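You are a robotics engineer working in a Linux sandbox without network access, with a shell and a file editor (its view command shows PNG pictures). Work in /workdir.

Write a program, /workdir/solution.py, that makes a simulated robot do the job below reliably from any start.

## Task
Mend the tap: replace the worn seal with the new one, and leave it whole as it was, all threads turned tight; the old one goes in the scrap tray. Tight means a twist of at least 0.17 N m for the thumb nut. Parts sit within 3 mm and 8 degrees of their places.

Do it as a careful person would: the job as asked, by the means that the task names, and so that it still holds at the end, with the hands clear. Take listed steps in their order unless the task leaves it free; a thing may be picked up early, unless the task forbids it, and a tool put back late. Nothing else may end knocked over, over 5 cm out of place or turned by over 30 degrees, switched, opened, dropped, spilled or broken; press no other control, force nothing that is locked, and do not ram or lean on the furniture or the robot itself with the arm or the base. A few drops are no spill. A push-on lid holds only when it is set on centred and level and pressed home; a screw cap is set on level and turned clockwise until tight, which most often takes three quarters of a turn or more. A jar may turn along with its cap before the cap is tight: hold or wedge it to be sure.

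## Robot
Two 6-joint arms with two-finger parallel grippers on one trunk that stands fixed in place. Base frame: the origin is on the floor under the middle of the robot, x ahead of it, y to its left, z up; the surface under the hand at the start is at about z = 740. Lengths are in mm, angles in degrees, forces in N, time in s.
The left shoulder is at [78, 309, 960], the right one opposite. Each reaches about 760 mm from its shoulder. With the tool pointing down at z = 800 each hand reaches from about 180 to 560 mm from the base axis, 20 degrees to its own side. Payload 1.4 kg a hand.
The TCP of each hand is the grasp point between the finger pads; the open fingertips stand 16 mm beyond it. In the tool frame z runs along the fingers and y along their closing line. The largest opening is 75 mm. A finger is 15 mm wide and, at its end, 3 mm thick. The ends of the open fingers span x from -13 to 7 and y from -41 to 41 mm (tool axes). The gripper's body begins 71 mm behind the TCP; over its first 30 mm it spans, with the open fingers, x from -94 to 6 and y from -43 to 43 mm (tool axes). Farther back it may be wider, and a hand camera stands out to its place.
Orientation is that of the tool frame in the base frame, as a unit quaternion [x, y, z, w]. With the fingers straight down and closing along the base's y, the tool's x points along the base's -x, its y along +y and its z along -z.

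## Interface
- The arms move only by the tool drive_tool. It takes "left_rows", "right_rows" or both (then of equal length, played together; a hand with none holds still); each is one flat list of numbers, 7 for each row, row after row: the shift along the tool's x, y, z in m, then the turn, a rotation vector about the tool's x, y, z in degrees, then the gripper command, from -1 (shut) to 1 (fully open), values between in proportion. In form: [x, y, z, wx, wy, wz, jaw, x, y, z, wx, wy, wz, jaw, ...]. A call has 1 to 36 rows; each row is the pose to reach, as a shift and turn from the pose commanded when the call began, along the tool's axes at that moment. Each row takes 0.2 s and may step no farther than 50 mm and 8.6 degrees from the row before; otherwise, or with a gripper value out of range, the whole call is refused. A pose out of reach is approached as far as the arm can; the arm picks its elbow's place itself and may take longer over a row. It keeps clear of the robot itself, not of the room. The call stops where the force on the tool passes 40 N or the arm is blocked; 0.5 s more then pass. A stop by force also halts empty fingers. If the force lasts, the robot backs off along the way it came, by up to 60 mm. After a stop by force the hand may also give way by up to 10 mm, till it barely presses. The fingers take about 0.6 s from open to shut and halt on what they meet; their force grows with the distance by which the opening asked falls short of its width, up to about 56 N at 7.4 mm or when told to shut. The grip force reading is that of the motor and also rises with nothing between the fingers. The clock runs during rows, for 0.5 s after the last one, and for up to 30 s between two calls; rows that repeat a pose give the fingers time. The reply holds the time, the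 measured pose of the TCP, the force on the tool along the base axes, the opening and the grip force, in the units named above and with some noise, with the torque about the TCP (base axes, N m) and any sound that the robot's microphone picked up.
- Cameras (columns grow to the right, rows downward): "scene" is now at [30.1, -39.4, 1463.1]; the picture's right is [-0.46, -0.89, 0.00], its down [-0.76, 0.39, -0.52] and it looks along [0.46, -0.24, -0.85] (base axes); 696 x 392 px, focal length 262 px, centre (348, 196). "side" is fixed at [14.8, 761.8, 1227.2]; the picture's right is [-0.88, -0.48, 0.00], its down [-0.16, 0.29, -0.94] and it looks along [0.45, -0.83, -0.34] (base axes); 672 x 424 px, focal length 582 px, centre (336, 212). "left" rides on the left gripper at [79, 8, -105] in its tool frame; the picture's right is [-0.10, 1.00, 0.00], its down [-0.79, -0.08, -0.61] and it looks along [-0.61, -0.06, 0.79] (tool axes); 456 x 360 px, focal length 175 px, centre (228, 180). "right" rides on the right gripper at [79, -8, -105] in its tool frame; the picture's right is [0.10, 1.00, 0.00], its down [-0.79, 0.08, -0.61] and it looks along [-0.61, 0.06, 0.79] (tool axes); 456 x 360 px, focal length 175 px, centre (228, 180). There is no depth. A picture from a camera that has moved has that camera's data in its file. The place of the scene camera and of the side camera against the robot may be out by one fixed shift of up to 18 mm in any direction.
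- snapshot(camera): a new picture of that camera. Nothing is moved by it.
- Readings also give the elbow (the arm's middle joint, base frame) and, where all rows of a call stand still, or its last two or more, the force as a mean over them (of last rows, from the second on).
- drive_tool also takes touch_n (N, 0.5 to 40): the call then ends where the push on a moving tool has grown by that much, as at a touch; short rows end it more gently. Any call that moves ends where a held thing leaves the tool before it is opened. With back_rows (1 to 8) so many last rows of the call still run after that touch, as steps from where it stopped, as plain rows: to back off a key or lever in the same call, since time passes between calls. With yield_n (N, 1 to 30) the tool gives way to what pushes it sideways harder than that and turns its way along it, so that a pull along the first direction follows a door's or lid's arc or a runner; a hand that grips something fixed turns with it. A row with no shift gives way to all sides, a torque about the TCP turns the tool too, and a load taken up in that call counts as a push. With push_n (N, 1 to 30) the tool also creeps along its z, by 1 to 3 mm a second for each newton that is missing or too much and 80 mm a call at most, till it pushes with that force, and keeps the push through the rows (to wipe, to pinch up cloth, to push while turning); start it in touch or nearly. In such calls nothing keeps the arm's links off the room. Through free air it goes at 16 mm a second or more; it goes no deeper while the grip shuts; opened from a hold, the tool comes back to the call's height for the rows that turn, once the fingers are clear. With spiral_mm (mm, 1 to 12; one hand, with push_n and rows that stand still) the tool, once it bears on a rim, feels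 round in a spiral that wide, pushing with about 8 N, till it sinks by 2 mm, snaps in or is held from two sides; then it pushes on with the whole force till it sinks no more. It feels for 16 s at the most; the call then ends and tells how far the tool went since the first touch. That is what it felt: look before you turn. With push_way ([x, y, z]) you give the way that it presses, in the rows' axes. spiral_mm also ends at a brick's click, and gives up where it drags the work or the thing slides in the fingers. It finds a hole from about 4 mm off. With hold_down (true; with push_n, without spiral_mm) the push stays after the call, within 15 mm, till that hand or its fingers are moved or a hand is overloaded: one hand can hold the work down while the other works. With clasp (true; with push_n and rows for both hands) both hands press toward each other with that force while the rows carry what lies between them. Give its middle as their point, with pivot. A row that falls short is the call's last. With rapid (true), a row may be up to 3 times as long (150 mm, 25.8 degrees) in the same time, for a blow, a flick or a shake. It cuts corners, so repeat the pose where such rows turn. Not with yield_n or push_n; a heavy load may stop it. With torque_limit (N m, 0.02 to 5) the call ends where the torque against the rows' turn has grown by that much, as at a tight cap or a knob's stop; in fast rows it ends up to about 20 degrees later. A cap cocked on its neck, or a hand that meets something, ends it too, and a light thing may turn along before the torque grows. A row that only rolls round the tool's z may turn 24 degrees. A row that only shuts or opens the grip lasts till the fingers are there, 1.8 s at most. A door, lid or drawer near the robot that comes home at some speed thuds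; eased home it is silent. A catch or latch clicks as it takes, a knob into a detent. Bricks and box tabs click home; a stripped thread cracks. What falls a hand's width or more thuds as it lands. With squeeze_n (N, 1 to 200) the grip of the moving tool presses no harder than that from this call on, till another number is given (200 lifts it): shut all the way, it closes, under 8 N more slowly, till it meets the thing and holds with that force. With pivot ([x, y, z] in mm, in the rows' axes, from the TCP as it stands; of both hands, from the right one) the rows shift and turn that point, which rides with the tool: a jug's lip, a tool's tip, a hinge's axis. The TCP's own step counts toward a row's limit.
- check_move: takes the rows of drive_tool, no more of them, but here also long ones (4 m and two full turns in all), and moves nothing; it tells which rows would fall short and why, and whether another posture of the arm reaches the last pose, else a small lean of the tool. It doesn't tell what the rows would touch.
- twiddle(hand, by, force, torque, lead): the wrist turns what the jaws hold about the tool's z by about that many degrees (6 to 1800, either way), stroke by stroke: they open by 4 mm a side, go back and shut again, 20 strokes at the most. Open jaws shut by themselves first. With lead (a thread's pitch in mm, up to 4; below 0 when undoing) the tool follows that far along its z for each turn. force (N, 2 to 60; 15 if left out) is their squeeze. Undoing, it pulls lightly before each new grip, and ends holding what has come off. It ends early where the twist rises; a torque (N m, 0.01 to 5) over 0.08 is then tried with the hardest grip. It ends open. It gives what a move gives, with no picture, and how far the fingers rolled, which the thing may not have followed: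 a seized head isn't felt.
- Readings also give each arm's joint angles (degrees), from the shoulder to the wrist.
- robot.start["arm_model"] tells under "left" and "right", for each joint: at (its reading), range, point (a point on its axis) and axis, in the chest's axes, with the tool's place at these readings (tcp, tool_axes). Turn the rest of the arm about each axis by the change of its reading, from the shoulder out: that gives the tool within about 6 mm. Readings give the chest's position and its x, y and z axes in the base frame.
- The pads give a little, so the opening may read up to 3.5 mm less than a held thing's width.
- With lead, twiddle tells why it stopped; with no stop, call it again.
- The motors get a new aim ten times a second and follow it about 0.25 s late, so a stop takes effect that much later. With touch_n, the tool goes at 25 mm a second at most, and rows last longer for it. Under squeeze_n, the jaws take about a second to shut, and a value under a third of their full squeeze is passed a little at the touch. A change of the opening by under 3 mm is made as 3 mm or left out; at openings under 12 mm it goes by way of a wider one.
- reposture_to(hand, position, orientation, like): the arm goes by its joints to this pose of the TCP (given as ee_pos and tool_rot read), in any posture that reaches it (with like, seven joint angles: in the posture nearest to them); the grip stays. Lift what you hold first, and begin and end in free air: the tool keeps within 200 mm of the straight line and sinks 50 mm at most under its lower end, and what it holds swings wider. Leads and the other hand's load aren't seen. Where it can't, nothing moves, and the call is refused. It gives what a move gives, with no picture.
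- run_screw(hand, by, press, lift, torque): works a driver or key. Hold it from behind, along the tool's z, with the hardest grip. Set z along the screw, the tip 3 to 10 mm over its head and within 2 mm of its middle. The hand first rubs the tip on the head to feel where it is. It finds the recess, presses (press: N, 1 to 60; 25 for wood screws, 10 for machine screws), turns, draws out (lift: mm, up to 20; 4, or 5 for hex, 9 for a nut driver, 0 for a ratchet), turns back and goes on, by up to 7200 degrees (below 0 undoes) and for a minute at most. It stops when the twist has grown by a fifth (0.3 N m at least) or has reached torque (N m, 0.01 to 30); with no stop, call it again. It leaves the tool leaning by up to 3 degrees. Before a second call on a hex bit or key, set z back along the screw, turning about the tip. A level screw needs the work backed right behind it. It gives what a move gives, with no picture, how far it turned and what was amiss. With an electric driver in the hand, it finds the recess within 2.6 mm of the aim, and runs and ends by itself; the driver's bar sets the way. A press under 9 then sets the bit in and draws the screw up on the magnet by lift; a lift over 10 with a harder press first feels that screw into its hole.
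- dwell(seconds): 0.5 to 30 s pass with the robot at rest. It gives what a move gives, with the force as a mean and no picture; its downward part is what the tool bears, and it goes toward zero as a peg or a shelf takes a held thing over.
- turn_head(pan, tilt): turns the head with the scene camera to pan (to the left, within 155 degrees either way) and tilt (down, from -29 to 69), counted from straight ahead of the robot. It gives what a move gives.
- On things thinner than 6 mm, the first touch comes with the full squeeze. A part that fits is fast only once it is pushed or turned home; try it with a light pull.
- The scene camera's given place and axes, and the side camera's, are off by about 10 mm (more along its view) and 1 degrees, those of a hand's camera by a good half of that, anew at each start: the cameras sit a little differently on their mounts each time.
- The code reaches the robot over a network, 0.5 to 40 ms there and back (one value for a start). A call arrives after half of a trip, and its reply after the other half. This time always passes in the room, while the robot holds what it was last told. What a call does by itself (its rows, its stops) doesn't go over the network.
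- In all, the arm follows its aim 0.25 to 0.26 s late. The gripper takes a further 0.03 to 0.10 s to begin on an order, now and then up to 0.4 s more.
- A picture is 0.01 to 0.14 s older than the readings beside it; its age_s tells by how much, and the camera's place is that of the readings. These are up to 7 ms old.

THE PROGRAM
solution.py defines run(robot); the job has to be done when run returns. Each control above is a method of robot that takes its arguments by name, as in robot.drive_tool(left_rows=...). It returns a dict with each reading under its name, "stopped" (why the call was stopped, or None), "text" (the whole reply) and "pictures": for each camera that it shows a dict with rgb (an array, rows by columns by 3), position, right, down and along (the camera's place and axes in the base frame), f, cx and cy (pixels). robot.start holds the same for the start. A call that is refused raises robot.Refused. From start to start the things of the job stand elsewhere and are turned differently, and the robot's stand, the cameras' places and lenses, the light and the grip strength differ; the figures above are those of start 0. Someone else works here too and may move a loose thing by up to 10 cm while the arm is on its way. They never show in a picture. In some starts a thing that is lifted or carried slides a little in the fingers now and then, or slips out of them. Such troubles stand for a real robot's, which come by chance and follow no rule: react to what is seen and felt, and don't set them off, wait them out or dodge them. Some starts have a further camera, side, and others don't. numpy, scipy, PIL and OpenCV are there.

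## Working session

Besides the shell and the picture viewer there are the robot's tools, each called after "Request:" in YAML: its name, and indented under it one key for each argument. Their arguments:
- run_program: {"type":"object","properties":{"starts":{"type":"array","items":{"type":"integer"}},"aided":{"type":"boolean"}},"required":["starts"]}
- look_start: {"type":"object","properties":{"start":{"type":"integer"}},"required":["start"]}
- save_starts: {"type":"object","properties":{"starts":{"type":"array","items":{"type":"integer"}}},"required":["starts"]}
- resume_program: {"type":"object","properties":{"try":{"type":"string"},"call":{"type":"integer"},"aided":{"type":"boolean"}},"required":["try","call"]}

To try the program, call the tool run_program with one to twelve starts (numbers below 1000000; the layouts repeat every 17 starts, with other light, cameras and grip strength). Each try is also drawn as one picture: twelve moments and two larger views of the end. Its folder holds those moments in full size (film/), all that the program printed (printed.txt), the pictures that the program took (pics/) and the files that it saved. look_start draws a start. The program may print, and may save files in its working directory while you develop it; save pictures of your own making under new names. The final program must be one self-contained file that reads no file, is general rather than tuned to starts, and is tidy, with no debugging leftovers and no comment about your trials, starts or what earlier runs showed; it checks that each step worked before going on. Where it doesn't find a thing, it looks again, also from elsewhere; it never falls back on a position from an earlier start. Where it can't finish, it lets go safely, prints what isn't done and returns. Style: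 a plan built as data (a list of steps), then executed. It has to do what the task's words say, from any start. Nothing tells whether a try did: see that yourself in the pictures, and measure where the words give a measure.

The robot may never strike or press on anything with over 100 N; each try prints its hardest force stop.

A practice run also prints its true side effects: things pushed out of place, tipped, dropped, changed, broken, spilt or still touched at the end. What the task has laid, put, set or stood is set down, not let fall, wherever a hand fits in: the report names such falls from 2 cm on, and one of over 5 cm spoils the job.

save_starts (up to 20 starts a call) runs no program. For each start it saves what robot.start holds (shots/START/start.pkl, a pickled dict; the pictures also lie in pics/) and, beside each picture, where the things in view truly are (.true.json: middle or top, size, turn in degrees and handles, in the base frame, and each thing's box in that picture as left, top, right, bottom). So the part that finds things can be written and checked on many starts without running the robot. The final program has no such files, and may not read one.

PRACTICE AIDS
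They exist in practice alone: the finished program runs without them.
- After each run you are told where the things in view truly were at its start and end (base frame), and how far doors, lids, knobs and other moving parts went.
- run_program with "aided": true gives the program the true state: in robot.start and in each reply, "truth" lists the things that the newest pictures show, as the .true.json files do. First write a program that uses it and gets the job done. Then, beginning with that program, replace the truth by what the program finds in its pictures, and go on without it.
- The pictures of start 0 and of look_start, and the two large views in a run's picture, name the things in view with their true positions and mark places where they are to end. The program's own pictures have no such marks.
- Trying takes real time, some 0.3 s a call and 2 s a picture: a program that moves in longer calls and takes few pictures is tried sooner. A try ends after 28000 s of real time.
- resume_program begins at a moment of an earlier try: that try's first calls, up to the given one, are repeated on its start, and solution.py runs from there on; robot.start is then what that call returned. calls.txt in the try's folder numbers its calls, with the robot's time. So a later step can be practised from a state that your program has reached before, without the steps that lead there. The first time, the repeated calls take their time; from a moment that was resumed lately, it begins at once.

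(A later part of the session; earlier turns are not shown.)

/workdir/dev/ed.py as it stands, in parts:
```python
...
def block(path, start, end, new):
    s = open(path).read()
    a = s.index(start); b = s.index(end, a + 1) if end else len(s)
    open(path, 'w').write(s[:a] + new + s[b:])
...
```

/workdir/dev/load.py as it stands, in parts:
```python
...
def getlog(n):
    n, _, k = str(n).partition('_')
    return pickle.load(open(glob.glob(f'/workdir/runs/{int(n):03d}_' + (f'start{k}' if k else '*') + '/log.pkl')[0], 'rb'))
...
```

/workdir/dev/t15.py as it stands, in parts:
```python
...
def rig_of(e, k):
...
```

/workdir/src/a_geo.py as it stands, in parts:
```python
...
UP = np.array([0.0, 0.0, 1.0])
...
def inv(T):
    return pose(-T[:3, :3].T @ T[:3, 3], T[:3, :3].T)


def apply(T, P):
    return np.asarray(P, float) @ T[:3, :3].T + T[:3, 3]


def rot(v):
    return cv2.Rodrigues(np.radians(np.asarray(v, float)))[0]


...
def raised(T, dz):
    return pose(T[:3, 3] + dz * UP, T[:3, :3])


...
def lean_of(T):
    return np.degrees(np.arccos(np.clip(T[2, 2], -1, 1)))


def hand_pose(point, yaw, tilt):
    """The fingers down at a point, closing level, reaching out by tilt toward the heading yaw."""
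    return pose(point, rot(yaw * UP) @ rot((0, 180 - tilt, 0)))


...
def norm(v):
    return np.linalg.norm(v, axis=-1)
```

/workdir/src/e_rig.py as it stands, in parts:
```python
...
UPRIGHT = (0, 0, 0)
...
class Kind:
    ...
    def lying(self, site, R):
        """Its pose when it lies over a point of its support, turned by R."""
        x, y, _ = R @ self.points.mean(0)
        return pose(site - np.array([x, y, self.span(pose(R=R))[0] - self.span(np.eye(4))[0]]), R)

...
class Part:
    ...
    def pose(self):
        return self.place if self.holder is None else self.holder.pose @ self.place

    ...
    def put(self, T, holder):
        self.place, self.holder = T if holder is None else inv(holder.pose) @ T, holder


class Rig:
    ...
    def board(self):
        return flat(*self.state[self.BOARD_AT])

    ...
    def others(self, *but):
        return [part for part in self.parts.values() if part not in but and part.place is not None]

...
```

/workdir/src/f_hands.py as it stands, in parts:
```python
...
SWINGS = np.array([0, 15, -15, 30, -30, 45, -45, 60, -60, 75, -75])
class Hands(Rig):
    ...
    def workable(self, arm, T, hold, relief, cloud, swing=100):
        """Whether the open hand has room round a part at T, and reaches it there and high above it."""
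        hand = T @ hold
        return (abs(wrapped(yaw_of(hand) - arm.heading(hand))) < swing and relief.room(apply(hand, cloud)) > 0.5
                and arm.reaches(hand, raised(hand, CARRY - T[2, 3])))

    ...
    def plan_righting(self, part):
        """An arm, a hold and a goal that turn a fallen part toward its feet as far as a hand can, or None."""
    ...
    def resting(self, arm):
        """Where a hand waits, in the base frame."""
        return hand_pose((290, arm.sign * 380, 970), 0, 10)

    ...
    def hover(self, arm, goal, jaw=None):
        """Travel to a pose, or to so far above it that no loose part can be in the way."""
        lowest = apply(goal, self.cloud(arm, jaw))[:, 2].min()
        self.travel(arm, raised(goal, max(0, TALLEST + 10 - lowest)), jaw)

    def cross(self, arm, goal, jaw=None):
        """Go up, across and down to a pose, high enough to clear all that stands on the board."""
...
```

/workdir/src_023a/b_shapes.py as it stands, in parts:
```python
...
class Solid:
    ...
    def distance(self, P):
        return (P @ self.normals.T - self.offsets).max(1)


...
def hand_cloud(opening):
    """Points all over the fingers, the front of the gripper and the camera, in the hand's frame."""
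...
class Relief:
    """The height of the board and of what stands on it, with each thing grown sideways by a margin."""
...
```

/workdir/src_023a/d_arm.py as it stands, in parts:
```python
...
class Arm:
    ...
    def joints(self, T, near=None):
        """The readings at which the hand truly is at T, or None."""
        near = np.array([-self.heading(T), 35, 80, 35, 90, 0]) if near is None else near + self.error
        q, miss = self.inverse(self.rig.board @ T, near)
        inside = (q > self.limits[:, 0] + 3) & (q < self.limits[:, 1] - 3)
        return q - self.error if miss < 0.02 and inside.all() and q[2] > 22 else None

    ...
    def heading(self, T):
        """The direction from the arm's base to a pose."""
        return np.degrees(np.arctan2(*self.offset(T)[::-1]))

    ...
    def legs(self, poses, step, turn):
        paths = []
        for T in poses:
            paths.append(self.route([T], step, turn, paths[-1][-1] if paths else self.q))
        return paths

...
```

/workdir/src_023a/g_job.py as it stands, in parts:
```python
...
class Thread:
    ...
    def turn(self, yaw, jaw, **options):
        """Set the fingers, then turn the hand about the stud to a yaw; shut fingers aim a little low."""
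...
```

```bash
cd /workdir && cat src/g_job.py; cat dev/hooks.py
```

```text
# ---------------------------------------------------------------- the job

PITCH = 1.0
THREAD_START = 99.2  # the height at which a nut begins to grip its thread
NUT_GAPE = 34.0
TWIST = 0.33  # N m; the 0.17 that is asked, and room for the joints' friction in the reading
# Where a part is tried when it does not go on, along and across the hand's heading.
SHIFTS = [(0, 0), (1.2, 0), (-1.2, 0), (0, 0.9), (0, -0.9), (2.3, 0), (-2.3, 0),
          *itertools.product((1.2, -1.2, 2.3, -2.3), (0.9, -0.9))]


class Thread:
    """Turning a nut on its stud, a quarter turn at a stroke, with the hand of that side."""

    def __init__(self, rig, nut):
        self.rig, self.nut = rig, nut
        self.arm = rig.left if nut.home[1, 3] > 0 else rig.right
        self.low, self.high = (-82, 8) if self.arm is rig.left else (-8, 82)
        self.yaw = self.hold = None
        self.bend = np.zeros(6)  # how the joints' reading errors change for each degree of a stroke
        self.idle = []  # the twist read while the nut runs freely

    @property
    def height(self):
        return self.nut.place[2, 3]

    def lean(self, least=26):
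        """Lean the hand as its reach needs, and at least so far that it clears the nozzle; gives the tilt."""
        for tilt in range(least, 46, 2):
            self.hold = self.nut.kind.hold(0, tilt)
            yaws = np.linspace(self.low, self.high, 3)
            if self.arm.reaches(*(self.hand(yaw, z) for yaw in yaws for z in (93, 125))):
                return tilt
        raise Trouble(f'the {self.nut.name} is out of reach')

    def hand(self, yaw, z=None):
        """The hand's pose on the nut, when that is at height z."""
        return self.rig.stand.pose @ flat(*self.nut.home[:2, 3], self.height if z is None else z, yaw) @ self.hold

    def measure(self, doubt=0.7):
        """Look where the hand is, and how high the nut is on its stud; gives how well the nut is seen."""
        rig, nut = self.rig, self.nut
        pic = rig.look(self.arm)
        if pic.score < 0.45:
            raise Lost(rig.stand)
        spread = np.diag(np.square([0.3, 0.3, doubt, 0.1, 0.1, 0.01]))
        T, score = rig.locate(nut, pic, rig.view(self.arm), nut.pose, spread)
        if score > 0.5:
            nut.place = flat(*nut.home[:2, 3], T[2, 3])
        return score

    def centre(self, yaw):
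        """Turn the open fingers to a yaw and bring them evenly round the nut."""
        if yaw != self.yaw:
            self.turn(yaw, NUT_GAPE)
        self.measure()
        self.arm.settle(self.hand(yaw), 1.5, 1.5, 4)
        if norm(gap(self.arm.pose, self.hand(yaw))[:3]) > 4.5:
            raise Trouble(f'the fingers do not get round the {self.nut.name}')

    def approach(self, first, last):
        """Bring the open fingers round the nut, and learn the arm's errors along a stroke."""
        self.lean()
        self.yaw = last
        self.rig.travel(self.arm, raised(self.hand(last), 28), NUT_GAPE)
        if self.measure(2.0) < 0.4 and self.measure(4.0) < 0.4:
            raise Lost(self.nut)
        self.arm.settle(raised(self.hand(last), 22), 2.0, 4)
        self.arm.move(self.hand(last), step=6, free=False)
        self.centre(last)
        error = self.arm.error.copy()
        self.centre(first)
        self.bend = (self.arm.error - error) / (first - last)

    def turn(self, yaw, jaw, **options):
        """Set the fingers, then turn the hand about the stud to a yaw; shut fingers aim a little low."""
        arm, path = self.arm, [self.arm.q]
        for step in np.linspace(self.yaw, yaw, int(abs(yaw - self.yaw) / 11.3) + 2)[1:]:
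            q = arm.must_reach(raised(self.hand(step), -1.0 * (jaw == 0)), path[-1])
            path.append(q - self.bend * (step - self.yaw))
        arm.follow([path[1:]], jaw, free=jaw > 0, rapid=True, **options)
        self.rig.state[arm.errors] += self.bend * (yaw - self.yaw)
        self.yaw = yaw

    def stroke(self, first, last, squeeze):
        """Turn the nut, taking a new grip unless the hand is at the first yaw."""
        if self.yaw != first:
            self.turn(first, NUT_GAPE)
            if not self.arm.settle(self.hand(first), 2.2, 1.8, 6, tries=3):
                self.centre(first)
        self.turn(last, 0, squeeze_n=squeeze)
        if self.arm.opening < self.nut.kind.width - 6:
            raise Trouble(f'the fingers missed the {self.nut.name}')
        self.nut.place[2, 3] = np.clip(self.height + PITCH * (last - first) / 360, self.nut.home[2, 3], THREAD_START)

    def pull(self):
        """Pull lightly at the nut; gives whether it came off."""
        arm, before = self.arm, self.arm.pose
        for arm.load in (0.4, 2.5, 5.0):
            arm.move(raised(before, 14), step=5, free=False)
            if gap(arm.pose, before)[2] > 8:
                self.nut.put(arm.pose @ inv(before) @ self.nut.pose, arm)
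                arm.load = self.nut.kind.weight
                return True
        arm.load = 0.0
        arm.move(raised(before, -1), step=5, free=False)
        return False

    def undo(self):
        """Turn the nut off; it ends in the fingers."""
        self.approach(self.low, self.high)
        for count in range(1, 45):
            self.stroke(self.low, self.high, 200)
            lifted = gap(self.arm.pose, self.hand(self.high))[2] > 3.5
            if (lifted or self.height > THREAD_START - 0.1) and self.pull():
                return
            if count % 7 == 0:
                self.centre(self.low)
        raise Trouble(f'the {self.nut.name} does not come off')

    def start(self):
        """Give a held nut, which has just been set on its stud, its first turn."""
        nut, arm = self.nut, self.arm
        hold = inv(nut.place)
        self.hold, self.yaw = flat(0, 0, 0, -yaw_of(hold)) @ hold, self.high
        arm.load = 0.0
        nut.place, nut.holder = flat(*nut.home[:2, 3], THREAD_START), self.rig.stand
        self.stroke(self.high, self.low, nut.kind.squeeze)
        self.lean()
        self.centre(self.high)

    def run_down(self):
        """Run the nut down with a light grip, which slips once it is seated."""
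        for count in range(1, 50):
            self.stroke(self.high, self.low, 25)
            self.idle.append(self.arm.torque[2])
            if count % 7 == 0 or self.height < self.nut.home[2, 3] + 0.1:
                self.centre(self.high)
                if self.height < self.nut.home[2, 3] + 0.5 or self.idle[-1] > np.median(self.idle) + 0.15:
                    return
        raise Trouble(f'the {self.nut.name} does not run down')

    def tighten(self):
        """Turn the nut with the hardest grip, a little at a time, till the twist is there."""
        for _ in range(10):
            for yaw in np.arange(self.high - 7.5, self.low - 1, -7.5):
                self.turn(yaw, 0, squeeze_n=200)
                if self.arm.torque[2] > np.median(self.idle) + TWIST:
                    return
            self.centre(self.high)
        raise Trouble(f'the {self.nut.name} does not get tight')

    def leave(self):
        """Let go, check that the nut is down on the flange, and rise off it."""
        self.arm.grip(NUT_GAPE)
        self.measure()
        self.arm.move(raised(self.arm.pose, 35), step=8)
        if self.height > self.nut.home[2, 3] + 2:
            raise Trouble(f'the {self.nut.name} is not down on the flange')


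class Mender(Hands):
    """The steps of the job. Each may be begun again after trouble, and goes on from what is known by then."""

    def __init__(self, robot):
        super().__init__(robot)
        self.threads = {part: Thread(self, part) for part in self.parts.values() if part.kind is KINDS['nut']}

    def parking(self, part):
        x, y = part.kind.parking
        return {arm: self.spots(part, (x, y * arm.sign))[:25] for arm in self.arms}

    def put_aside(self, part):
        """Set a held part on a free place of the board."""
        arm = part.holder
        goal = self.fitting(part, arm, inv(part.place), self.parking(part)[arm], Relief(self.others(part), 6, -6))
        if goal is None:
            raise Trouble(f'there is no room for the {part.name}')
        self.set_down(part, goal)

    def fetch(self, part, goals, **options):
        """Take a part in such a way that it can be put at one of the goals; gives that goal, or None.

        A part that has fallen over is first stood up again.
        """
        for _ in range(7):
            tipped = part.tipped
            plan = self.plan_righting(part) if tipped else self.plan(part, goals(), **options)
            if plan is None:
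                return None
            if self.take(part, *plan[:2]):
                if not tipped:
                    return plan[2]
                self.set_down(part, plan[2])
        raise Lost(part)

    def bring(self, part, goals, **options):
        """Fetch a part for its goal; where no hand can do that, it is first put where one can."""
        goal = self.fetch(part, goals, **options)
        if goal is None:
            place, holder, stops = part.place, part.holder, []
            for spot in self.spots(part, (-80, -self.board[1, 3]))[:60:3]:
                part.put(spot, None)
                stops += [spot] * (len(stops) < 5 and self.plan(part, goals(), **options) is not None)
            part.place, part.holder = place, holder
            stop = self.fetch(part, lambda: dict.fromkeys(self.arms, stops))
            if stop is not None:
                self.set_down(part, stop)
                goal = self.fetch(part, goals, **options)
        if goal is None:
            raise Trouble(f'the {part.name} is out of reach')
        return goal

    def insert(self, part, goal):
        """Set a held part on the studs or its seat, turned as at the goal; gives the hand's pose for each height."""
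        arm, turns = part.holder, part.kind.turns or 1
        yaw = turns * round(yaw_of(inv(self.stand.pose) @ goal) / turns)

        def hand(z):
            return self.stand.pose @ flat(*part.home[:2, 3], z, yaw) @ inv(part.place)

        self.inspect(part)
        self.travel(arm, hand(part.entry + 14))
        tops = [part.entry + 0.5]
        for shift in SHIFTS:
            aside = pose(rot(yaw_of(arm.pose) * UP)[:, :2] @ shift)
            for _ in range(3):
                self.inspect(part)
                before = arm.pose
                aim = arm.swung(aside @ hand(part.entry), 4)
                aimed = arm.settle(aim, 0.7, 2.0, 0.6 if part.kind.turns else 4, part.place[:3, 3])
                if aimed and norm(gap(arm.pose, before)[:3]) < 4:
                    break
            arm.dip(part.pose[2, 3] - part.entry + part.kind.sink + 6.5)
            self.inspect(part)
            if part.pose[2, 3] < np.mean(tops) - part.kind.sink:
                return hand
            tops.append(min(part.pose[2, 3], part.entry + 3))
            arm.move(arm.swung(arm.pose, 10), step=4, free=False)
        raise Trouble(f'the {part.name} does not go on')

    def press(self, part, hand):
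        """Push a held part home, and harder as long as it is not seen to be there."""
        arm, home, (least, most) = part.holder, part.home[2, 3], part.kind.push
        arm.move(hand(home + 2), step=3, free=False)
        for force in range(0, most + 1, 3):
            arm.load = -force
            try:
                arm.move(hand(home - 2), step=2, free=False)
            except Stopped:
                break
            if force >= least:
                self.inspect(part)
                if part.pose[2, 3] < home + 0.7:
                    break
        self.check_hold(part)
        if part.pose[2, 3] > home + 8:
            raise Trouble(f'the {part.name} jams')

    def seated(self, part):
        return part.holder is self.stand and part.place[2, 3] < part.home[2, 3] + 1.3 + 2.5 * part.kind.play

    # ---- the steps

    def survey(self, _):
        for arm in self.arms:
            arm.reset(self.resting(arm))
        pic, view = self.find_tap()
        unseen = [part for part in (self.tray, self.parts['new seal']) if not self.find(part, pic, view)]
        for arm in (self.right, self.left):
            self.rest(self.right)
            for place in (-100, arm.sign * 190, 100), (-75, arm.sign * 160, 70), (-60, arm.sign * 220, 70):
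                arm.move(hand_pose(place, 0, 10), step=30, turn=8, jaw=WIDEST)
                self.calibrate(arm, self.snapshot(arm.side))
                self.look(arm)
                if arm.mount_score > 0.85 and place[2] < 100:
                    break
        for part in unseen:
            self.lose(part)
            self.seek(part)

    def unscrew(self, nut):
        if nut.holder is self.stand:
            self.threads[nut].undo()
            self.put_aside(nut)
        self.take_off(nut)

    def take_off(self, part):
        if part.tipped or part.pose[2, 3] > 8:
            goal = self.fetch(part, lambda: self.parking(part))
            if goal is None:
                raise Trouble(f'there is no way to put the {part.name} aside')
            self.set_down(part, goal)

    def scrap(self, part):
        if part.holder is not self.tray:
            goal = self.bring(part, lambda: dict.fromkeys(self.arms, [raised(self.tray.pose, TRAY_FLOOR)]),
                              tilts=range(10, 31, 5), ignore=self.tray)
            arm, goal = part.holder, inv(self.tray.pose) @ goal
            self.hover(arm, raised(self.tray.pose @ goal, 45) @ inv(part.place))
            while self.observe(self.tray, arm, 5) > 15:
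                goal = self.fitting(part, arm, inv(part.place), [raised(self.tray.pose, TRAY_FLOOR)],
                                    Relief(self.others(part, self.tray), 6, -6))
                if goal is None:
                    raise Trouble('the tray has been moved away')
                self.hover(arm, raised(goal, 45) @ inv(part.place))
                goal = inv(self.tray.pose) @ goal
            self.set_down(part, self.tray.pose @ goal, self.tray)

    def mount(self, part):
        if not self.seated(part):
            homes = [part.home @ flat(0, 0, 0, yaw) for yaw in range(0, 360, part.kind.turns or 360)]
            goal = self.bring(part, lambda: dict.fromkeys(self.arms, [self.stand.pose @ home for home in homes]))
            arm, home = part.holder, part.home[2, 3]
            hand = self.insert(part, goal)
            self.press(part, hand)
            part.put(hand(home) @ part.place, arm)
            self.release(part, self.stand, home + 0.7)
            self.observe(part, arm, 1)
            if not self.seated(part):
                raise Trouble(f'the {part.name} does not go home')
        part.place[2, 3] = part.home[2, 3]

    def screw(self, nut):
        thread = self.threads[nut]
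        if nut.holder is self.stand:
            thread.approach(thread.high, thread.low)
        else:
            goal = self.bring(nut, lambda: {thread.arm: [self.stand.pose @ nut.home]}, tilts=[thread.lean(18)],
                              yaws=[yaw_of(self.stand.pose) + thread.high], ignore=self.parts['flange'])
            self.insert(nut, goal)
            thread.start()
        thread.run_down()
        thread.tighten()
        thread.leave()

    def stand_clear(self, _):
        for arm in self.arms:
            self.rest(arm)

    # ---- trouble

    def recover(self, trouble, part):
        """Get both hands clear and empty, and look anew for what is lost and for the part that gave trouble."""
        for arm in self.arms:
            self.withdraw(arm)
        if isinstance(trouble, Lost) and trouble.part is self.stand:
            self.find_tap()
        elif isinstance(trouble, Lost) and not trouble.part.gripped:
            self.lose(trouble.part)
        if part is not None and part.holder is None:
            self.lose(part)
        for lost in list(self.lost):
            self.seek(lost)
        for load in filter(None, map(self.load_of, self.arms)):
            self.put_aside(load)

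    def attempt(self, action, name):
        """Do a step of the plan, beginning it again after trouble; gives whether it is done."""
        part, trouble = self.parts.get(name), None
        for _ in range(6):
            try:
                if trouble:
                    self.recover(trouble, part)
                getattr(self, action)(part)
                return True
            except (Trouble, self.robot.Refused) as caught:
                trouble = caught
                print(f'{describe(action, name)}: {trouble}')
        return False

    def give_up(self):
        """Put down what is held and get the hands clear, as far as that can be done."""
        for arm in self.arms:
            try:
                self.withdraw(arm)
                if self.load_of(arm):
                    self.put_aside(self.load_of(arm))
                self.rest(arm)
            except (Trouble, self.robot.Refused) as trouble:
                print(f'clearing the {arm.side} hand: {trouble}')


PLAN = [
    ('survey', None),
    ('unscrew', 'left nut'),
    ('unscrew', 'right nut'),
    ('take_off', 'flange'),
    ('take_off', 'body'),
    ('scrap', 'worn seal'),
    ('mount', 'new seal'),
    ('mount', 'body'),
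    ('mount', 'flange'),
    ('screw', 'left nut'),
    ('screw', 'right nut'),
    ('stand_clear', None),
]


def describe(action, name):
    return action.replace('_', ' ') + (f' the {name}' if name else '')


def run(robot):
    mender = Mender(robot)
    for done, step in enumerate(PLAN):
        if not mender.attempt(*step):
            mender.give_up()
            print('Not done: ' + ', '.join(describe(*step) for step in PLAN[done:]))
            return
    print('The tap is mended.')


# ======== dev hooks
import pickle, time, base64, traceback
np.set_printoptions(suppress=True, linewidth=220, precision=2)
LOG, RAW = [], []
class Spy:
    def __init__(s, robot): s.r = robot; s.start = robot.start; s.Refused = robot.Refused; s.last = robot.start; s.truth = robot.start.get('truth'); s.n = 0; s.time = robot.start.get('time', 0)
    def __getattr__(s, name):
        f = getattr(s.r, name)
        def call(**kw):
            r = f(**kw); s.n += 1
            if name != 'snapshot': s.last = r; s.time = r.get('time', s.time)
            if 'truth' in r: s.truth = r['truth']
            if r.get('stopped'): print('   STOPPED', s.n, r['stopped'])
            for l in r['text'].split('\n'):
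                if name != 'snapshot' and not l.startswith(('time', 'left', 'right', 'chest', 'head', 'stop')): print('   TEXT', s.n, l)
            return r
        return call
def say(rig, *a): print(f'[{rig.robot.n} {rig.robot.time:.0f}s]', *a)
TRUE = {'left nut': 'thumb nut', 'right nut': 'thumb nut', 'flange': 'nozzle flange', 'body': 'valve body', 'stand': 'tap stand', 'tray': 'scrap tray'}
def true_of(rig, part, T):
    c = [t for t in rig.robot.truth or [] if t['name'] == TRUE.get(part.name, part.name)]
    b = [t for t in (rig.robot.truth or []) + (rig.robot.start.get('truth') or []) if t['name'] == 'green parts board']
    if not c or not b or T is None: return ''
    mid = {'body': (-5.5, -16, 17), 'flange': (0, 0, 29), 'stand': (0, 0, 52), 'tray': (0, 0, 14)}.get(part.name, (0, 0, 8 if 'nut' in part.name else 6))
    d = min(((np.array(t['centre']) - b[0]['centre'] - (0, 0, 6) - apply(T, mid), t) for t in c), key=lambda x: norm(x[0]))
    return f"true-est {d[0].round(1)} yaw {d[1]['yaw'] + 90:.0f} tilt {d[1]['tilt']}"
def wrap(cls, name, after):
    f = getattr(cls, name)
    def g(self, *a, **k):
        pre = self.pose if isinstance(self, Arm) else a[0].pose if a and isinstance(a[0], Arm) else None
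        n0 = getattr(self, 'robot', None) and self.robot.n
        r = f(self, *a, **k); after(self, r, pre, n0, *a, **k); return r
    setattr(cls, name, g)
def keep(rig, side, pic, view, tag):
    arm = getattr(rig, side, rig.left)
    LOG.append(dict(tag=tag, n=rig.robot.n, side=side, rgb=pic.rgb, read=pic.read, focal=pic.focal, centre=pic.centre, view=view, mount=arm.mount, opening=arm.opening, q=arm.q.copy(), state=rig.state.copy(),
                    parts={k: p.pose.copy() for k, p in rig.parts.items() if p.place is not None}, truth=rig.robot.truth, hands={a.side: (a.pose, a.opening) for a in (rig.left, rig.right)}))
FITS = []
def on_look(rig, pic, pre, n0, arm):
    keep(rig, arm.side, pic, rig.view(arm), STEP[0])
    say(rig, f'look#{len(LOG) - 1}', arm.side[0], 'jump', gap(arm.pose, pre)[:3].round(1), ' '.join(FITS), 'stand', rig.state[16:].round(1)); FITS.clear()
def on_locate(rig, r, pre, n0, part, pic, view, guess, spread, *m):
    if sys._getframe(2).f_code.co_name == 'search': return
    T, score = r
    if LOG and LOG[-1]['rgb'] is pic.rgb: LOG[-1]['parts'][part.name] = T
    say(rig, '  ', part.name, T[:3, 3].round(1), rotvec(T).round(1), 'moved', gap(T, guess)[:3].round(1), 'score', round(score, 2), true_of(rig, part, T))
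def on_search(rig, r, pre, n0, part, pic, view, rests=None): say(rig, 'SEARCH', sys._getframe(2).f_code.co_name, part.name, r[1] is not None and (r[1][:3, 3].round(1), 'lean', int(lean_of(r[1])), 'to', int(np.degrees(np.arctan2(r[1][1, 2], r[1][0, 2])))), round(r[0], 2), true_of(rig, part, r[1]))
def on_settle(arm, r, pre, n0, goal, within, height, yaw=2, point=(0, 0, 0), **k):
    o = pose(point); arm.robot.n > n0 and say(arm.rig, '   settle', r, arm.robot.n - n0, 'from', gap(pre @ o, goal @ o)[:3].round(1), 'to', gap(arm.pose @ o, goal @ o).round(1))
def on_move(arm, r, pre, n0, *poses, **k): say(arm.rig, '   move', arm.side[0], poses[-1][:3, 3].round(0), 'miss', gap(arm.pose, poses[-1]).round(1), 'F', arm.force, 'load', arm.load)
def on_send(arm, r, pre, n0, commands, jaw=None, **o):
    if arm.robot.time > globals().get('LIMIT', 2200): raise SystemError('too long')
    RAW.append(dict(side=arm.side, n=arm.robot.n, cmds=np.array(commands), q=arm.q.copy(), way=arm.way.copy(), force=arm.force, torque=arm.torque, opening=arm.opening, trail=arm.trail.copy(), load=arm.load, pose=arm.pose))
def on_play(th, r, pre, n0, yaw, jaw, **o):
    a = th.arm; say(th.rig, '   stroke' if jaw == 0 else '   back', gap(a.pose, th.hand(yaw)).round(1), a.opening, a.robot.last[a.side + '_grip_force'], 'Tz', a.torque[2], 'z', round(th.nut.place[2, 3], 1), 'yaw', yaw)
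def on_plan(rig, r, pre, n0, part, *a, **k): say(rig, 'PLAN', part.name, r and (r[0].side, 'yaw', round(yaw_of(part.pose @ r[1])), 'tilt', round(180 - lean_of(r[1])), 'goal', r[2][:3, 3], round(yaw_of(r[2])), 'hand yaw', round(yaw_of(r[2] @ r[1]))))
import sys
STEP = ['']
wrap(Rig, 'look', on_look); wrap(Rig, 'locate', on_locate); wrap(Rig, 'search', on_search); wrap(Arm, 'settle', on_settle); wrap(Arm, 'move', on_move); wrap(Arm, 'send', on_send); wrap(Thread, 'turn', on_play); wrap(Hands, 'plan', on_plan); wrap(Mender, 'recover', lambda rig, r, pre, n0, t, p: say(rig, 'RECOVERED', t))
wrap(Rig, 'sight', lambda rig, f, pre, n0, pic, arm, part, loose: FITS.append(f"{part.name[0] if part else 'b'}{f.score:.2f}/{f.count}"))
wrap(Hands, 'plan_righting', lambda rig, r, pre, n0, part: say(rig, 'RIGHTING', part.name, int(lean_of(part.pose)), r and (r[0].side, 'tilts', round(180 - lean_of(part.pose @ r[1])), round(180 - lean_of(r[2] @ r[1])), 'goal', r[2][:3, 3], 'lean', round(lean_of(r[2])))))
wrap(Hands, 'seek', lambda rig, r, pre, n0, part: say(rig, 'FOUND', part.name, part.pose[:3, 3], 'lean', int(lean_of(part.pose)), part.holder and part.holder.name, true_of(rig, part, part.pose)))
wrap(Arm, 'grip', lambda arm, r, pre, n0, jaw, **k: say(arm.rig, '   grip', jaw, arm.opening, arm.robot.last[arm.side + '_grip_force'], 'shift', gap(arm.pose, pre)[:3].round(1)))
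wrap(Arm, 'dip', lambda arm, r, pre, n0, d: say(arm.rig, '   DIP', round(d, 1), gap(arm.pose, pre).round(1), 'F', arm.force))
wrap(Rig, 'calibrate', lambda rig, f, pre, n0, arm, pic: (keep(rig, arm.side, pic, rig.view(arm), 'cal'), say(rig, 'mount', gap(inv(arm.mount_read) @ arm.mount, np.eye(4)), round(f, 2))))
wrap(Hands, 'overview', lambda rig, r, pre, n0, *a, **k: (keep(rig, 'scene', r[0], r[1], 'overview'), say(rig, 'overview', (r[0].read @ r[1])[:3, 3], rotvec(r[0].read @ r[1]))))
def checkpoint(rig, k):
    S = dict(k=k, state=rig.state, spread=rig.spread, n=rig.robot.n, arms={a.side: {k: v for k, v in vars(a).items() if k not in ('rig', 'robot')} for a in (rig.left, rig.right)},
             threads={p.name: {k: v for k, v in vars(t).items() if k not in ('rig', 'nut', 'arm')} for p, t in rig.threads.items()},
             parts={k: dict(place=p.place, holder=p.holder and (getattr(p.holder, 'side', None) or p.holder.name)) for k, p in rig.parts.items()}, start={k: v for k, v in rig.robot.start.items()if k != 'pictures'})
    pickle.dump(S, open(f'ck_{k}.pkl', 'wb'))
def restore(spy):
    S = pickle.loads(base64.b64decode(BLOB)); Arm0 = Arm.__init__
    def init(a, rig, side, index): vars(a).update(dict(stale=False, trusted=S['arms'][side]['trail'].copy()), **S['arms'][side]); a.rig, a.robot = rig, rig.robot
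    Arm.__init__ = init; spy.start = S['start']; rig = Mender(spy); spy.n = S['n']; rig.spread = S['spread']; rig.believe(S['state'])
    for k, d in S['parts'].items():
        if k != 'stand': rig.parts[k].place, rig.parts[k].holder = d['place'], d['holder'] and getattr(rig, d['holder'])
    for p, t in rig.threads.items(): vars(t).update({k: v for k, v in S['threads'][p.name].items() if k not in ('low', 'high')})
    return rig, S['k']
def run(robot):
    spy = Spy(robot); t0 = time.time()
    rig, first = restore(spy) if 'BLOB' in globals() else (Mender(spy), 0)
    try:
        for k, (action, name) in list(enumerate(PLAN))[first:globals().get('LAST', 99)]:
            checkpoint(rig, k); STEP[0] = f'{action} {name}'; say(rig, '=====', k, action, name, 'real', round(time.time() - t0))
            if not rig.attempt(action, name): rig.give_up(); print('Not done', action, name); break
        checkpoint(rig, k + 1)
        if 'extra' in globals(): extra(rig)
    except Exception: print(traceback.format_exc()[-700:])
    finally:
        pickle.dump(LOG, open('log.pkl', 'wb')); pickle.dump(RAW, open('raw.pkl', 'wb')); say(rig, 'END real', round(time.time() - t0)); print(' ' * 3000 + '.')
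```

```bash
cd /workdir && cat dev/t24.py dev/t15.py dev/t10.py dev/ed.py dev/sum.sh build.sh dev/lim.py; cat dev/load.py
```

```text
# righting planner
from t15 import *
rng = np.random.default_rng(1)
for run in ('22_43', '22_45', '22_34'):
    log = getlog(run); e = [e for e in log if e['tag'] == 'take_off flange'][0]
    for name, rest in (('right nut', 1), ('right nut', 2), ('right nut', 3), ('new seal', 1), ('flange', 1), ('flange', 2)):
        out = []; t0 = time.time()
        for trial in range(5):
            m = rig_of(e, int(run[3:])); p = m.parts[name]
            site = m.spots(p, (rng.uniform(-90, 90), rng.uniform(-200, 200)))[0][:3, 3]
            p.put(p.kind.lying(site, rot(rng.uniform(0, 360) * UP) @ rot(p.kind.rests[rest])), None)
            r = m.plan_righting(p)
            out.append(r and f'{r[0].side[0]}{180 - lean_of(p.pose @ r[1]):.0f}/{180 - lean_of(r[2] @ r[1]):.0f}->{lean_of(r[2]):.0f}')
        print(run, name, norm(p.kind.rests[rest]), out, f'{(time.time() - t0) / 5:.1f}s', flush=True)
# t15.py : rest hypotheses on logged pictures
from load import *
import time
class R:
    def __init__(s, start): s.start = start
def rig_of(e, k):
    m = Mender(R(pickle.load(open(f"/workdir/shots/{k % 17}/start.pkl", 'rb'))))
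    m.believe(e['state'].copy())
    for a in m.arms:
        T, a.opening = e['hands'][a.side]; a.q = a.joints(T)
        if a.side == e['side']: a.q, a.mount = e['q'].copy(), e['mount']
        if a.q is None: a.q = a.joints(inv(m.board) @ m.resting(a))
    for name, p in m.parts.items():
        if name == 'stand': continue
        T = e['parts'].get(name); p.holder, p.place = None, T
        if T is not None and p.home is not None and norm((inv(m.stand.pose) @ T - p.home)[:2, 3]) < 3 and T[2, 3] > 40: p.put(T, m.stand)
    return m
def by_tip(m, part, pic, view):
    out = []
    for tip in part.kind.rests:
        s, T = m.search(part, pic, view, [tip])
        out.append(f'{norm(tip):.0f}:{s:.2f}@{apply(T, (0, 0, 8)).round(0) if s else ""}')
    return out
if __name__ == '__main__':
  for run, name, idx in (('22_44', 'right nut', [109, 111, 110]), ('20_33', 'right nut', [25, 28, 29, 30]), ('22_43', 'right nut', [128, 129]), ('22_35', 'left nut', None), ('22_46', 'right nut', None), ('22_50', 'left nut', None), ('22_41', 'left nut', None)):
    log = getlog(run)
    idx = idx or [i for i, e in enumerate(log) if e['tag'] == 'screw ' + name][:2]
    for i in idx:
        e = log[i]; m = rig_of(e, int(run[3:])); t0 = time.time(); p = m.parts[name]
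        print(run, i, e['side'], 'blots', [(b.point(8)[:2].round(0), round(b.area)) for b in m.blots(topic(e), e['view'], p)], '\n    ', *by_tip(m, p, topic(e), e['view']), f'{time.time() - t0:.1f}s')
from load import *
import time, json
class R:
    def __init__(s, start): s.start = start
for k in map(int, sys.argv[1:]):
    st = pickle.load(open(f'/workdir/shots/{k}/start.pkl', 'rb')); m = Mender(R(st)); tr = {}
    for f in glob.glob(f'/workdir/shots/{k}/pics/*.true.json'):
        j = json.load(open(f)); j = j['things'] if isinstance(j, dict) and 'things' in j else j
        for t in j: tr[t['name']] = t
    c = np.array(tr['green parts board']['centre']); print(k, c[:2])
    m.state[12:16] = c[0], c[1], 752, 0; m.tray.place = flat(0, -265)
    m.parts['new seal'].put(flat(*(np.array(tr['new seal']['centre']) - c)[:2]), None)
    t0 = time.time(); out = []
    def take(part, arm, hold):
        out.append(f"{part.name} {arm.side[0]} y{yaw_of(part.pose @ hold) - arm.heading(part.pose):.0f} t{180 - lean_of(hold):.0f}"); part.holder, part.place = arm, inv(hold); return True
    def put(part, goal, holder=None):
        arm = part.holder; out[-1] += f" -> {goal[:2, 3].round().astype(int)}/{yaw_of(goal):.0f} y{wrapped(yaw_of(goal @ inv(part.place)) - arm.heading(goal)):.0f} {time.time() - t0:.0f}s"; part.put(goal, holder)
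    m.take, m.set_down = take, put
    for n in ('left nut', 'right nut'):
        p = m.parts[n]; th = m.threads[p]; th.choose_tilt(); take(p, th.arm, p.kind.hold(th.high, th.tilt) if 0 else (setattr(p, 'place', p.home) or p.kind.hold(th.high, th.tilt))); m.put_aside(p)
    for n in ('flange', 'body'): m.take_off(m.parts[n])
    p = m.parts['worn seal']; put(p, m.bring(p, lambda: dict.fromkeys(m.arms, [raised(m.tray.pose, 4)]), tilts=range(10, 31, 5), ignore=m.tray), m.tray)
    for n in ('new seal', 'body', 'flange'):
        p = m.parts[n]; homes = [p.home @ flat(0, 0, 0, yaw) for yaw in range(0, 360, p.kind.turns or 360)]
        put(p, m.bring(p, lambda: dict.fromkeys(m.arms, [m.stand.pose @ h for h in homes])), m.stand)
    for n in ('left nut', 'right nut'):
        p = m.parts[n]; th = m.threads[p]
        put(p, m.bring(p, lambda: {th.arm: [m.stand.pose @ p.home]}, tilts=[th.tilt], yaws=[th.high], ignore=m.parts['flange']), m.stand)
    print('   ' + '\n   '.join(out))
def sub(path, old, new, count=1):
    s = open(path).read()
    assert s.count(old) >= 1, (path, old)
    open(path, 'w').write(s.replace(old, new, count))
def block(path, start, end, new):
    s = open(path).read()
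    a = s.index(start); b = s.index(end, a + 1) if end else len(s)
    open(path, 'w').write(s[:a] + new + s[b:])
A, B, C, D, E, F, G = ('/workdir/src/' + n + '.py' for n in ('a_geo', 'b_shapes', 'c_vision', 'd_arm', 'e_rig', 'f_hands', 'g_job'))
H = '/workdir/dev/hooks.py'
#!/bin/bash
# sum.sh NNN : troubles, dips and times per start
for d in /workdir/runs/$1_start*; do echo "== $(basename $d) $(grep END $d/printed.txt | cut -c1-40) dips: $(awk '/=====/{if(n)printf "%d ",n; n=0} /DIP/{n++} END{if(n)printf "%d",n}' $d/printed.txt)"; grep -n -E "TEXT [0-9]+ [^s]|^(survey|unscrew|take_off|scrap|mount|screw|stand_clear|check|Not done|\w*Error|Trouble|Lost)" $d/printed.txt | cut -c1-${2:-130} | head -${3:-9}; done
#!/bin/bash
# usage: build.sh extra files...
cd /workdir; cat src/[a-z]_*.py "$@" > solution.py; python3 -m py_compile solution.py
LIMIT=1800
import glob, pickle, sys, os
exec(''.join(open(f).read() for f in sorted(glob.glob('/workdir/src/[a-z]_*.py'))))
from PIL import Image
np.set_printoptions(suppress=True, linewidth=200, precision=2)
def getlog(n):
    n, _, k = str(n).partition('_')
    return pickle.load(open(glob.glob(f'/workdir/runs/{int(n):03d}_' + (f'start{k}' if k else '*') + '/log.pkl')[0], 'rb'))
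def topic(e):
    p = Picture(dict(rgb=e['rgb'], f=e['focal'], cx=e['centre'][0] + .5, cy=e['centre'][1] + .5, position=e['read'][:3, 3], right=e['read'][:3, 0], down=e['read'][:3, 1], along=e['read'][:3, 2]))
    return p
def draw(pic, es, scale=3, crop=None, label='', flip=True, gain=1.0):
    im = cv2.resize(np.clip(pic.rgb * gain, 0, 255).astype(np.uint8), None, fx=scale, fy=scale, interpolation=cv2.INTER_CUBIC)
    for e, col in zip(es, [(255, 0, 255), (0, 255, 255), (255, 255, 0), (255, 128, 0), (0, 0, 255)] * 3):
        for u in e['uv']:
            x, y = np.rint((u + .5) * scale - .5).astype(int); k = 2 if scale > 2 else 1; im[max(y, 0):y + k, max(x, 0):x + k] = col
    if crop: im = im[crop[1] * scale:crop[3] * scale, crop[0] * scale:crop[2] * scale]
    im = np.ascontiguousarray(im[::-1, ::-1] if flip else im)
    cv2.putText(im, label, (4, 14), cv2.FONT_HERSHEY_SIMPLEX, 0.5, (255, 255, 0), 1)
    return im
def grid(ims, cols, out='/workdir/pics/m.png'):
    ims = list(ims)
    while len(ims) % cols: ims.append(np.zeros_like(ims[0]))
    Image.fromarray(np.vstack([np.hstack(ims[i:i + cols]) for i in range(0, len(ims), cols)])).save(out)
def solids_of(k): return KINDS['nut' if 'nut' in k else k].solids
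def overlay(e):
    pic = topic(e); v = e['view']
    G = [(BOARD, v)] + [(solids_of(k), v @ T) for k, T in e['parts'].items() if T is not None] + [(fingers(o), v @ T) for T, o in e['hands'].values()]
    return [outline(pic, g[0], g[1], [h for h in G if h is not g]) for g in G]
```

```bash
cd /workdir/dev && cat > t25.py <<'E'
from t15 import *
log = getlog('22_43'); e = [e for e in log if e['tag'] == 'take_off flange'][0]
m = rig_of(e, 43); print(m.board[:3, 3], m.left.limits)
arm = m.left
# which tilts can the hand have at low height, at which base points?
for z in (15, 75, 118):
  print('z', z)
  for bx, by in ((300, 230), (340, 230), (380, 230), (420, 230), (380, 100), (460, 230), (520, 200)):
    P = apply(inv(m.board), (bx, by, 752 + z)); out = []
    for sw in (0, 45, 90):
        ok = []
        for tilt in range(-70, 71, 10):
            h = hand_pose(P, arm.heading(pose(P)) + sw, tilt); q = arm.joints(h)
            ok.append('.' if q is None else '#' if q[2] > 38 else '+')
        out.append(''.join(ok))
    print((bx, by), *out)
for gape in (34, 42):
  cloud = hand_cloud(gape)
  print([(t, round(apply(hand_pose((0, 0, 11), 0, t), cloud)[:, 2].min(), 1)) for t in range(-70, 71, 10)])
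E
python3 t25.py
```

```text
[511.12 108.96 756.32] [[-148.  173.]
 [ -88.  118.]
 [   2.  175.]
 [ -88.   88.]
 [   2.  178.]
 [-118.  118.]]
z 15
(300, 230) ...#########... ..############# ############...
(340, 230) ....#########.. ...############ ############...
(380, 230) ....##########. ...############ ############...
(420, 230) .....#########. ....########### #############..
(380, 100) .....#########. ....########### .############..
(460, 230) ......########. .....########## .############..
(520, 200) .......######## ......+######## ..+##########..
z 75
(300, 230) ...#########... ...############ ############...
(340, 230) ....#########.. ...############ ############...
(380, 230) .....#########. ....########### ############...
(420, 230) .....########## .....########## .############..
(380, 100) ......######### .....########## .############..
(460, 230) ......######### .....########## .############..
(520, 200) .......######## .......######## ...##########..
z 118
(300, 230) ....#########.. ...############ ############...
(340, 230) .....#########. ....########### ############...
(380, 230) .....#########. .....########## .###########...
(420, 230) ......######### .....########## .############..
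(380, 100) ......######### .....########## .############..
(460, 230) .......######## ......######### ..###########..
(520, 200) ........####### .......+####### ...#########...
[(-70, np.float64(-49.1)), (-60, np.float64(-30.2)), (-50, np.float64(-10.0)), (-40, np.float64(2.2)), (-30, np.float64(1.9)), (-20, np.float64(1.8)), (-10, np.float64(2.0)), (0, np.float64(2.5)), (10, np.float64(1.4)), (20, np.float64(0.7)), (30, np.float64(0.2)), (40, np.float64(0.1)), (50, np.float64(-15.4)), (60, np.float64(-40.6)), (70, np.float64(-64.2))]
[(-70, np.float64(-49.1)), (-60, np.float64(-30.2)), (-50, np.float64(-10.0)), (-40, np.float64(2.2)), (-30, np.float64(1.9)), (-20, np.float64(1.8)), (-10, np.float64(2.0)), (0, np.float64(2.5)), (10, np.float64(1.4)), (20, np.float64(0.7)), (30, np.float64(0.2)), (40, np.float64(0.1)), (50, np.float64(-15.4)), (60, np.float64(-40.6)), (70, np.float64(-64.2))]
```

```bash
cd /workdir/dev && cat > /tmp/e1.py <<'E'
from ed import *
block(F, "    def plan_righting(self, part):", "    # ---- moving", '''    def plan_righting(self, part):
        """An arm, a hold and a goal that turn a fallen part toward its feet as far as a hand can, or None.

        A hand tilts farthest when it points across its arm, so that is how a part is left that needs another turn.
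        """
        T, kind, options, tilts = part.pose, part.kind, [], np.linspace(-38, 38, 7)
        relief, cloud = Relief(self.others(part), 6), hand_cloud(kind.gape)
        rests, leaning = norm(np.array(kind.rests)), np.degrees(np.arctan2(T[1, 2], T[0, 2]))
        for arm in self.arms:
            yaws = arm.heading(T) + SWINGS if lean_of(T) > 170 else (leaning, leaning + 180)
            spots = self.spots(part, (-60, arm.sign * 190))[:32:4]
            for yaw, first, back in itertools.product(yaws, tilts, (0, 2.5)):
                hold = kind.hold(yaw, first, T) @ pose((0, 0, -back))
                if (min(solid.distance(apply(hold, cloud)).min() for solid in part.solids) > 1
                        and self.workable(arm, T, hold, relief, cloud)):
                    for last in tilts:
                        off = np.abs(rests - lean_of(hand_pose(UPRIGHT, 0, last) @ inv(hold)))
                        effort = rests[off.argmin()] + off.min() / 3 + (abs(first - 15) + abs(last - 15)) / 8 + back
                        options += [(effort, arm, hold, last, spots)] * int(off.min() < kind.topple)
        for _, arm, hold, last, spots in sorted(options, key=lambda option: option[0]):
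            upright = lean_of(hand_pose(UPRIGHT, 0, last) @ inv(hold)) < kind.topple
            for swing, spot in itertools.product((0, 40, -40) * int(upright) + (80, -80), spots):
                goal = kind.lying(spot[:3, 3], (hand_pose(UPRIGHT, arm.heading(spot) + swing, last) @ inv(hold))[:3, :3])
                if self.workable(arm, goal, hold, relief, cloud):
                    return arm, hold, goal
        return None

''')
E
python3 /tmp/e1.py 2>&1 || PYTHONPATH=. python3 /tmp/e1.py
cat > t24.py <<'E'
# righting planner: chains of regrasps, with the way across checked
from t15 import *
rng = np.random.default_rng(1)
for run in sys.argv[1:]:
    log = getlog(run); e = [e for e in log if e['tag'] == 'take_off flange'][0]
    for name, rest in (('right nut', 1), ('right nut', 2), ('right nut', 3), ('new seal', 1), ('flange', 1), ('flange', 2)):
        outs = []; t0 = time.time(); n = 0
        for trial in range(4):
            m = rig_of(e, int(run[3:])); p = m.parts[name]; out = ''
            for a in m.arms:
                a.q = a.joints(inv(m.board) @ m.resting(a))
                def move(*poses, a=a, step=25, turn=5, **k): a.q = a.legs(poses, step, turn)[-1][-1]
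                a.move = move
            site = m.spots(p, (rng.uniform(-90, 90), rng.uniform(-200, 200)))[0][:3, 3]
            p.put(p.kind.lying(site, rot(rng.uniform(0, 360) * UP) @ rot(p.kind.rests[rest])), None)
            for k in range(4):
                if not p.tipped: break
                r = m.plan_righting(p); n += 1
                if not r: out += ' None'; break
                arm, hold, goal = r
                out += f' {arm.side[0]}{180 - lean_of(p.pose @ hold):.0f}/{180 - lean_of(goal @ hold):.0f}>{lean_of(goal):.0f}'
                try:
                    m.hover(arm, raised(p.pose @ hold, 40), p.kind.gape); arm.move(p.pose @ hold); p.put(p.pose, arm); arm.move(raised(arm.pose, 24))
                    m.hover(arm, raised(goal, 20) @ hold); arm.move(goal @ hold)
                except Trouble as t: out += ' ' + str(t); break
                rests = norm(np.array(p.kind.rests)); to = rests[np.abs(rests - lean_of(goal)).argmin()]
                axis = np.cross(UP, goal[:3, 2]); axis /= max(norm(axis), 1e-9)
                p.put(p.kind.lying(apply(goal, p.kind.points.mean(0)) * (1, 1, 0), rot(axis * (to - lean_of(goal))) @ goal[:3, :3]), None)
                arm.move(raised(arm.pose, 30))
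            outs.append(out)
        print(run, name, norm(p.kind.rests[rest]), outs, f'{(time.time() - t0) / max(n, 1):.1f}s', flush=True)
E
(timeout 560 python3 t24.py 22_43 > /tmp/a.txt 2>&1 &); timeout 560 python3 t24.py 22_34 22_45; cat /tmp/a.txt
```

```text
Traceback (most recent call last):
  File "/tmp/e1.py", line 1, in <module>
    from ed import *
ModuleNotFoundError: No module named 'ed'
22_34 right nut 39.0 [' l0/38>1', ' None', ' r25/13>1', ' l25/13>1'] 0.5s
22_34 right nut 90.0 [' l38/38>14', ' r13/25>52 r25/13>1', ' r25/25>39 r25/13>1', ' r13/13>90 r13/13>90 r13/13>90 r13/13>90'] 0.5s
22_34 right nut 180.0 [' l38/38>104 l38/38>14', ' l38/38>104 l38/38>14', ' r13/13>180 l38/38>104 l38/38>14', ' l38/38>104 l38/38>14'] 1.9s
22_34 new seal 90.0 [' l38/38>14', ' l13/13>90 l38/38>14', ' r13/38>39', ' l13/13>90 l38/38>14'] 0.5s
22_34 flange 106.0 [' l13/13>106 l13/13>106 l13/13>106 l13/13>106', ' r25/25>106 r25/25>106 r25/25>106 r25/25>106', ' r13/13>106 r13/13>106 r13/13>106 r13/13>106', ' l38/38>30'] 0.5s
22_34 flange 134.0 [' None', ' None', ' None', ' None'] 0.4s
22_45 right nut 39.0 [' r25/13>1', ' l13/38>14', ' l0/38>1', ' l25/13>1'] 0.6s
22_45 right nut 90.0 [' r25/25>39 l25/13>1', ' l38/38>14', ' r0/38>52 r25/13>1', ' l38/38>14'] 0.6s
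22_45 right nut 180.0 [' l38/38>104 l38/38>14', ' l38/38>104 l38/38>14', ' l38/38>104 l38/38>14', ' l38/38>104 l38/38>14'] 1.5s
22_45 new seal 90.0 [' r25/25>90 l25/38>27', ' r38/38>14', ' r13/38>39', ' l38/38>14'] 0.5s
22_45 flange 106.0 [' l13/13>106 l38/38>30', ' l13/13>106 l38/38>30', ' None', ' r25/25>106 r25/25>106 r25/25>106 r25/25>106'] 0.4s
22_45 flange 134.0 [' None', ' None', ' r25/0>109 r0/0>106 r0/0>106 r0/0>106', ' r25/0>109 r0/0>106 r0/0>106 r0/0>106'] 0.3s
22_43 right nut 39.0 [' l0/38>1', ' None', ' r38/0>1', ' l25/13>1'] 0.6s
22_43 right nut 90.0 [' l38/38>14', ' l25/25>39 l13/25>1', ' r25/13>52 r25/13>1', ' l13/13>90 l25/25>39 l25/13>1'] 0.6s
22_43 right nut 180.0 [' l38/38>104 l38/38>14', ' l38/38>104 l38/38>14', ' l38/38>104 l38/38>14', ' l38/38>104 l38/38>14'] 1.8s
22_43 new seal 90.0 [' l38/38>14', ' l13/13>90 l25/38>27', ' None', ' l13/13>90 l25/38>27'] 0.5s
22_43 flange 106.0 [' l25/25>106 l13/13>106 l13/13>106 l13/13>106', ' None', ' None', ' l25/25>106 l13/13>106 l13/13>106 l13/13>106'] 0.6s
22_43 flange 134.0 [' None', ' None', ' None', ' None'] 0.4s
```

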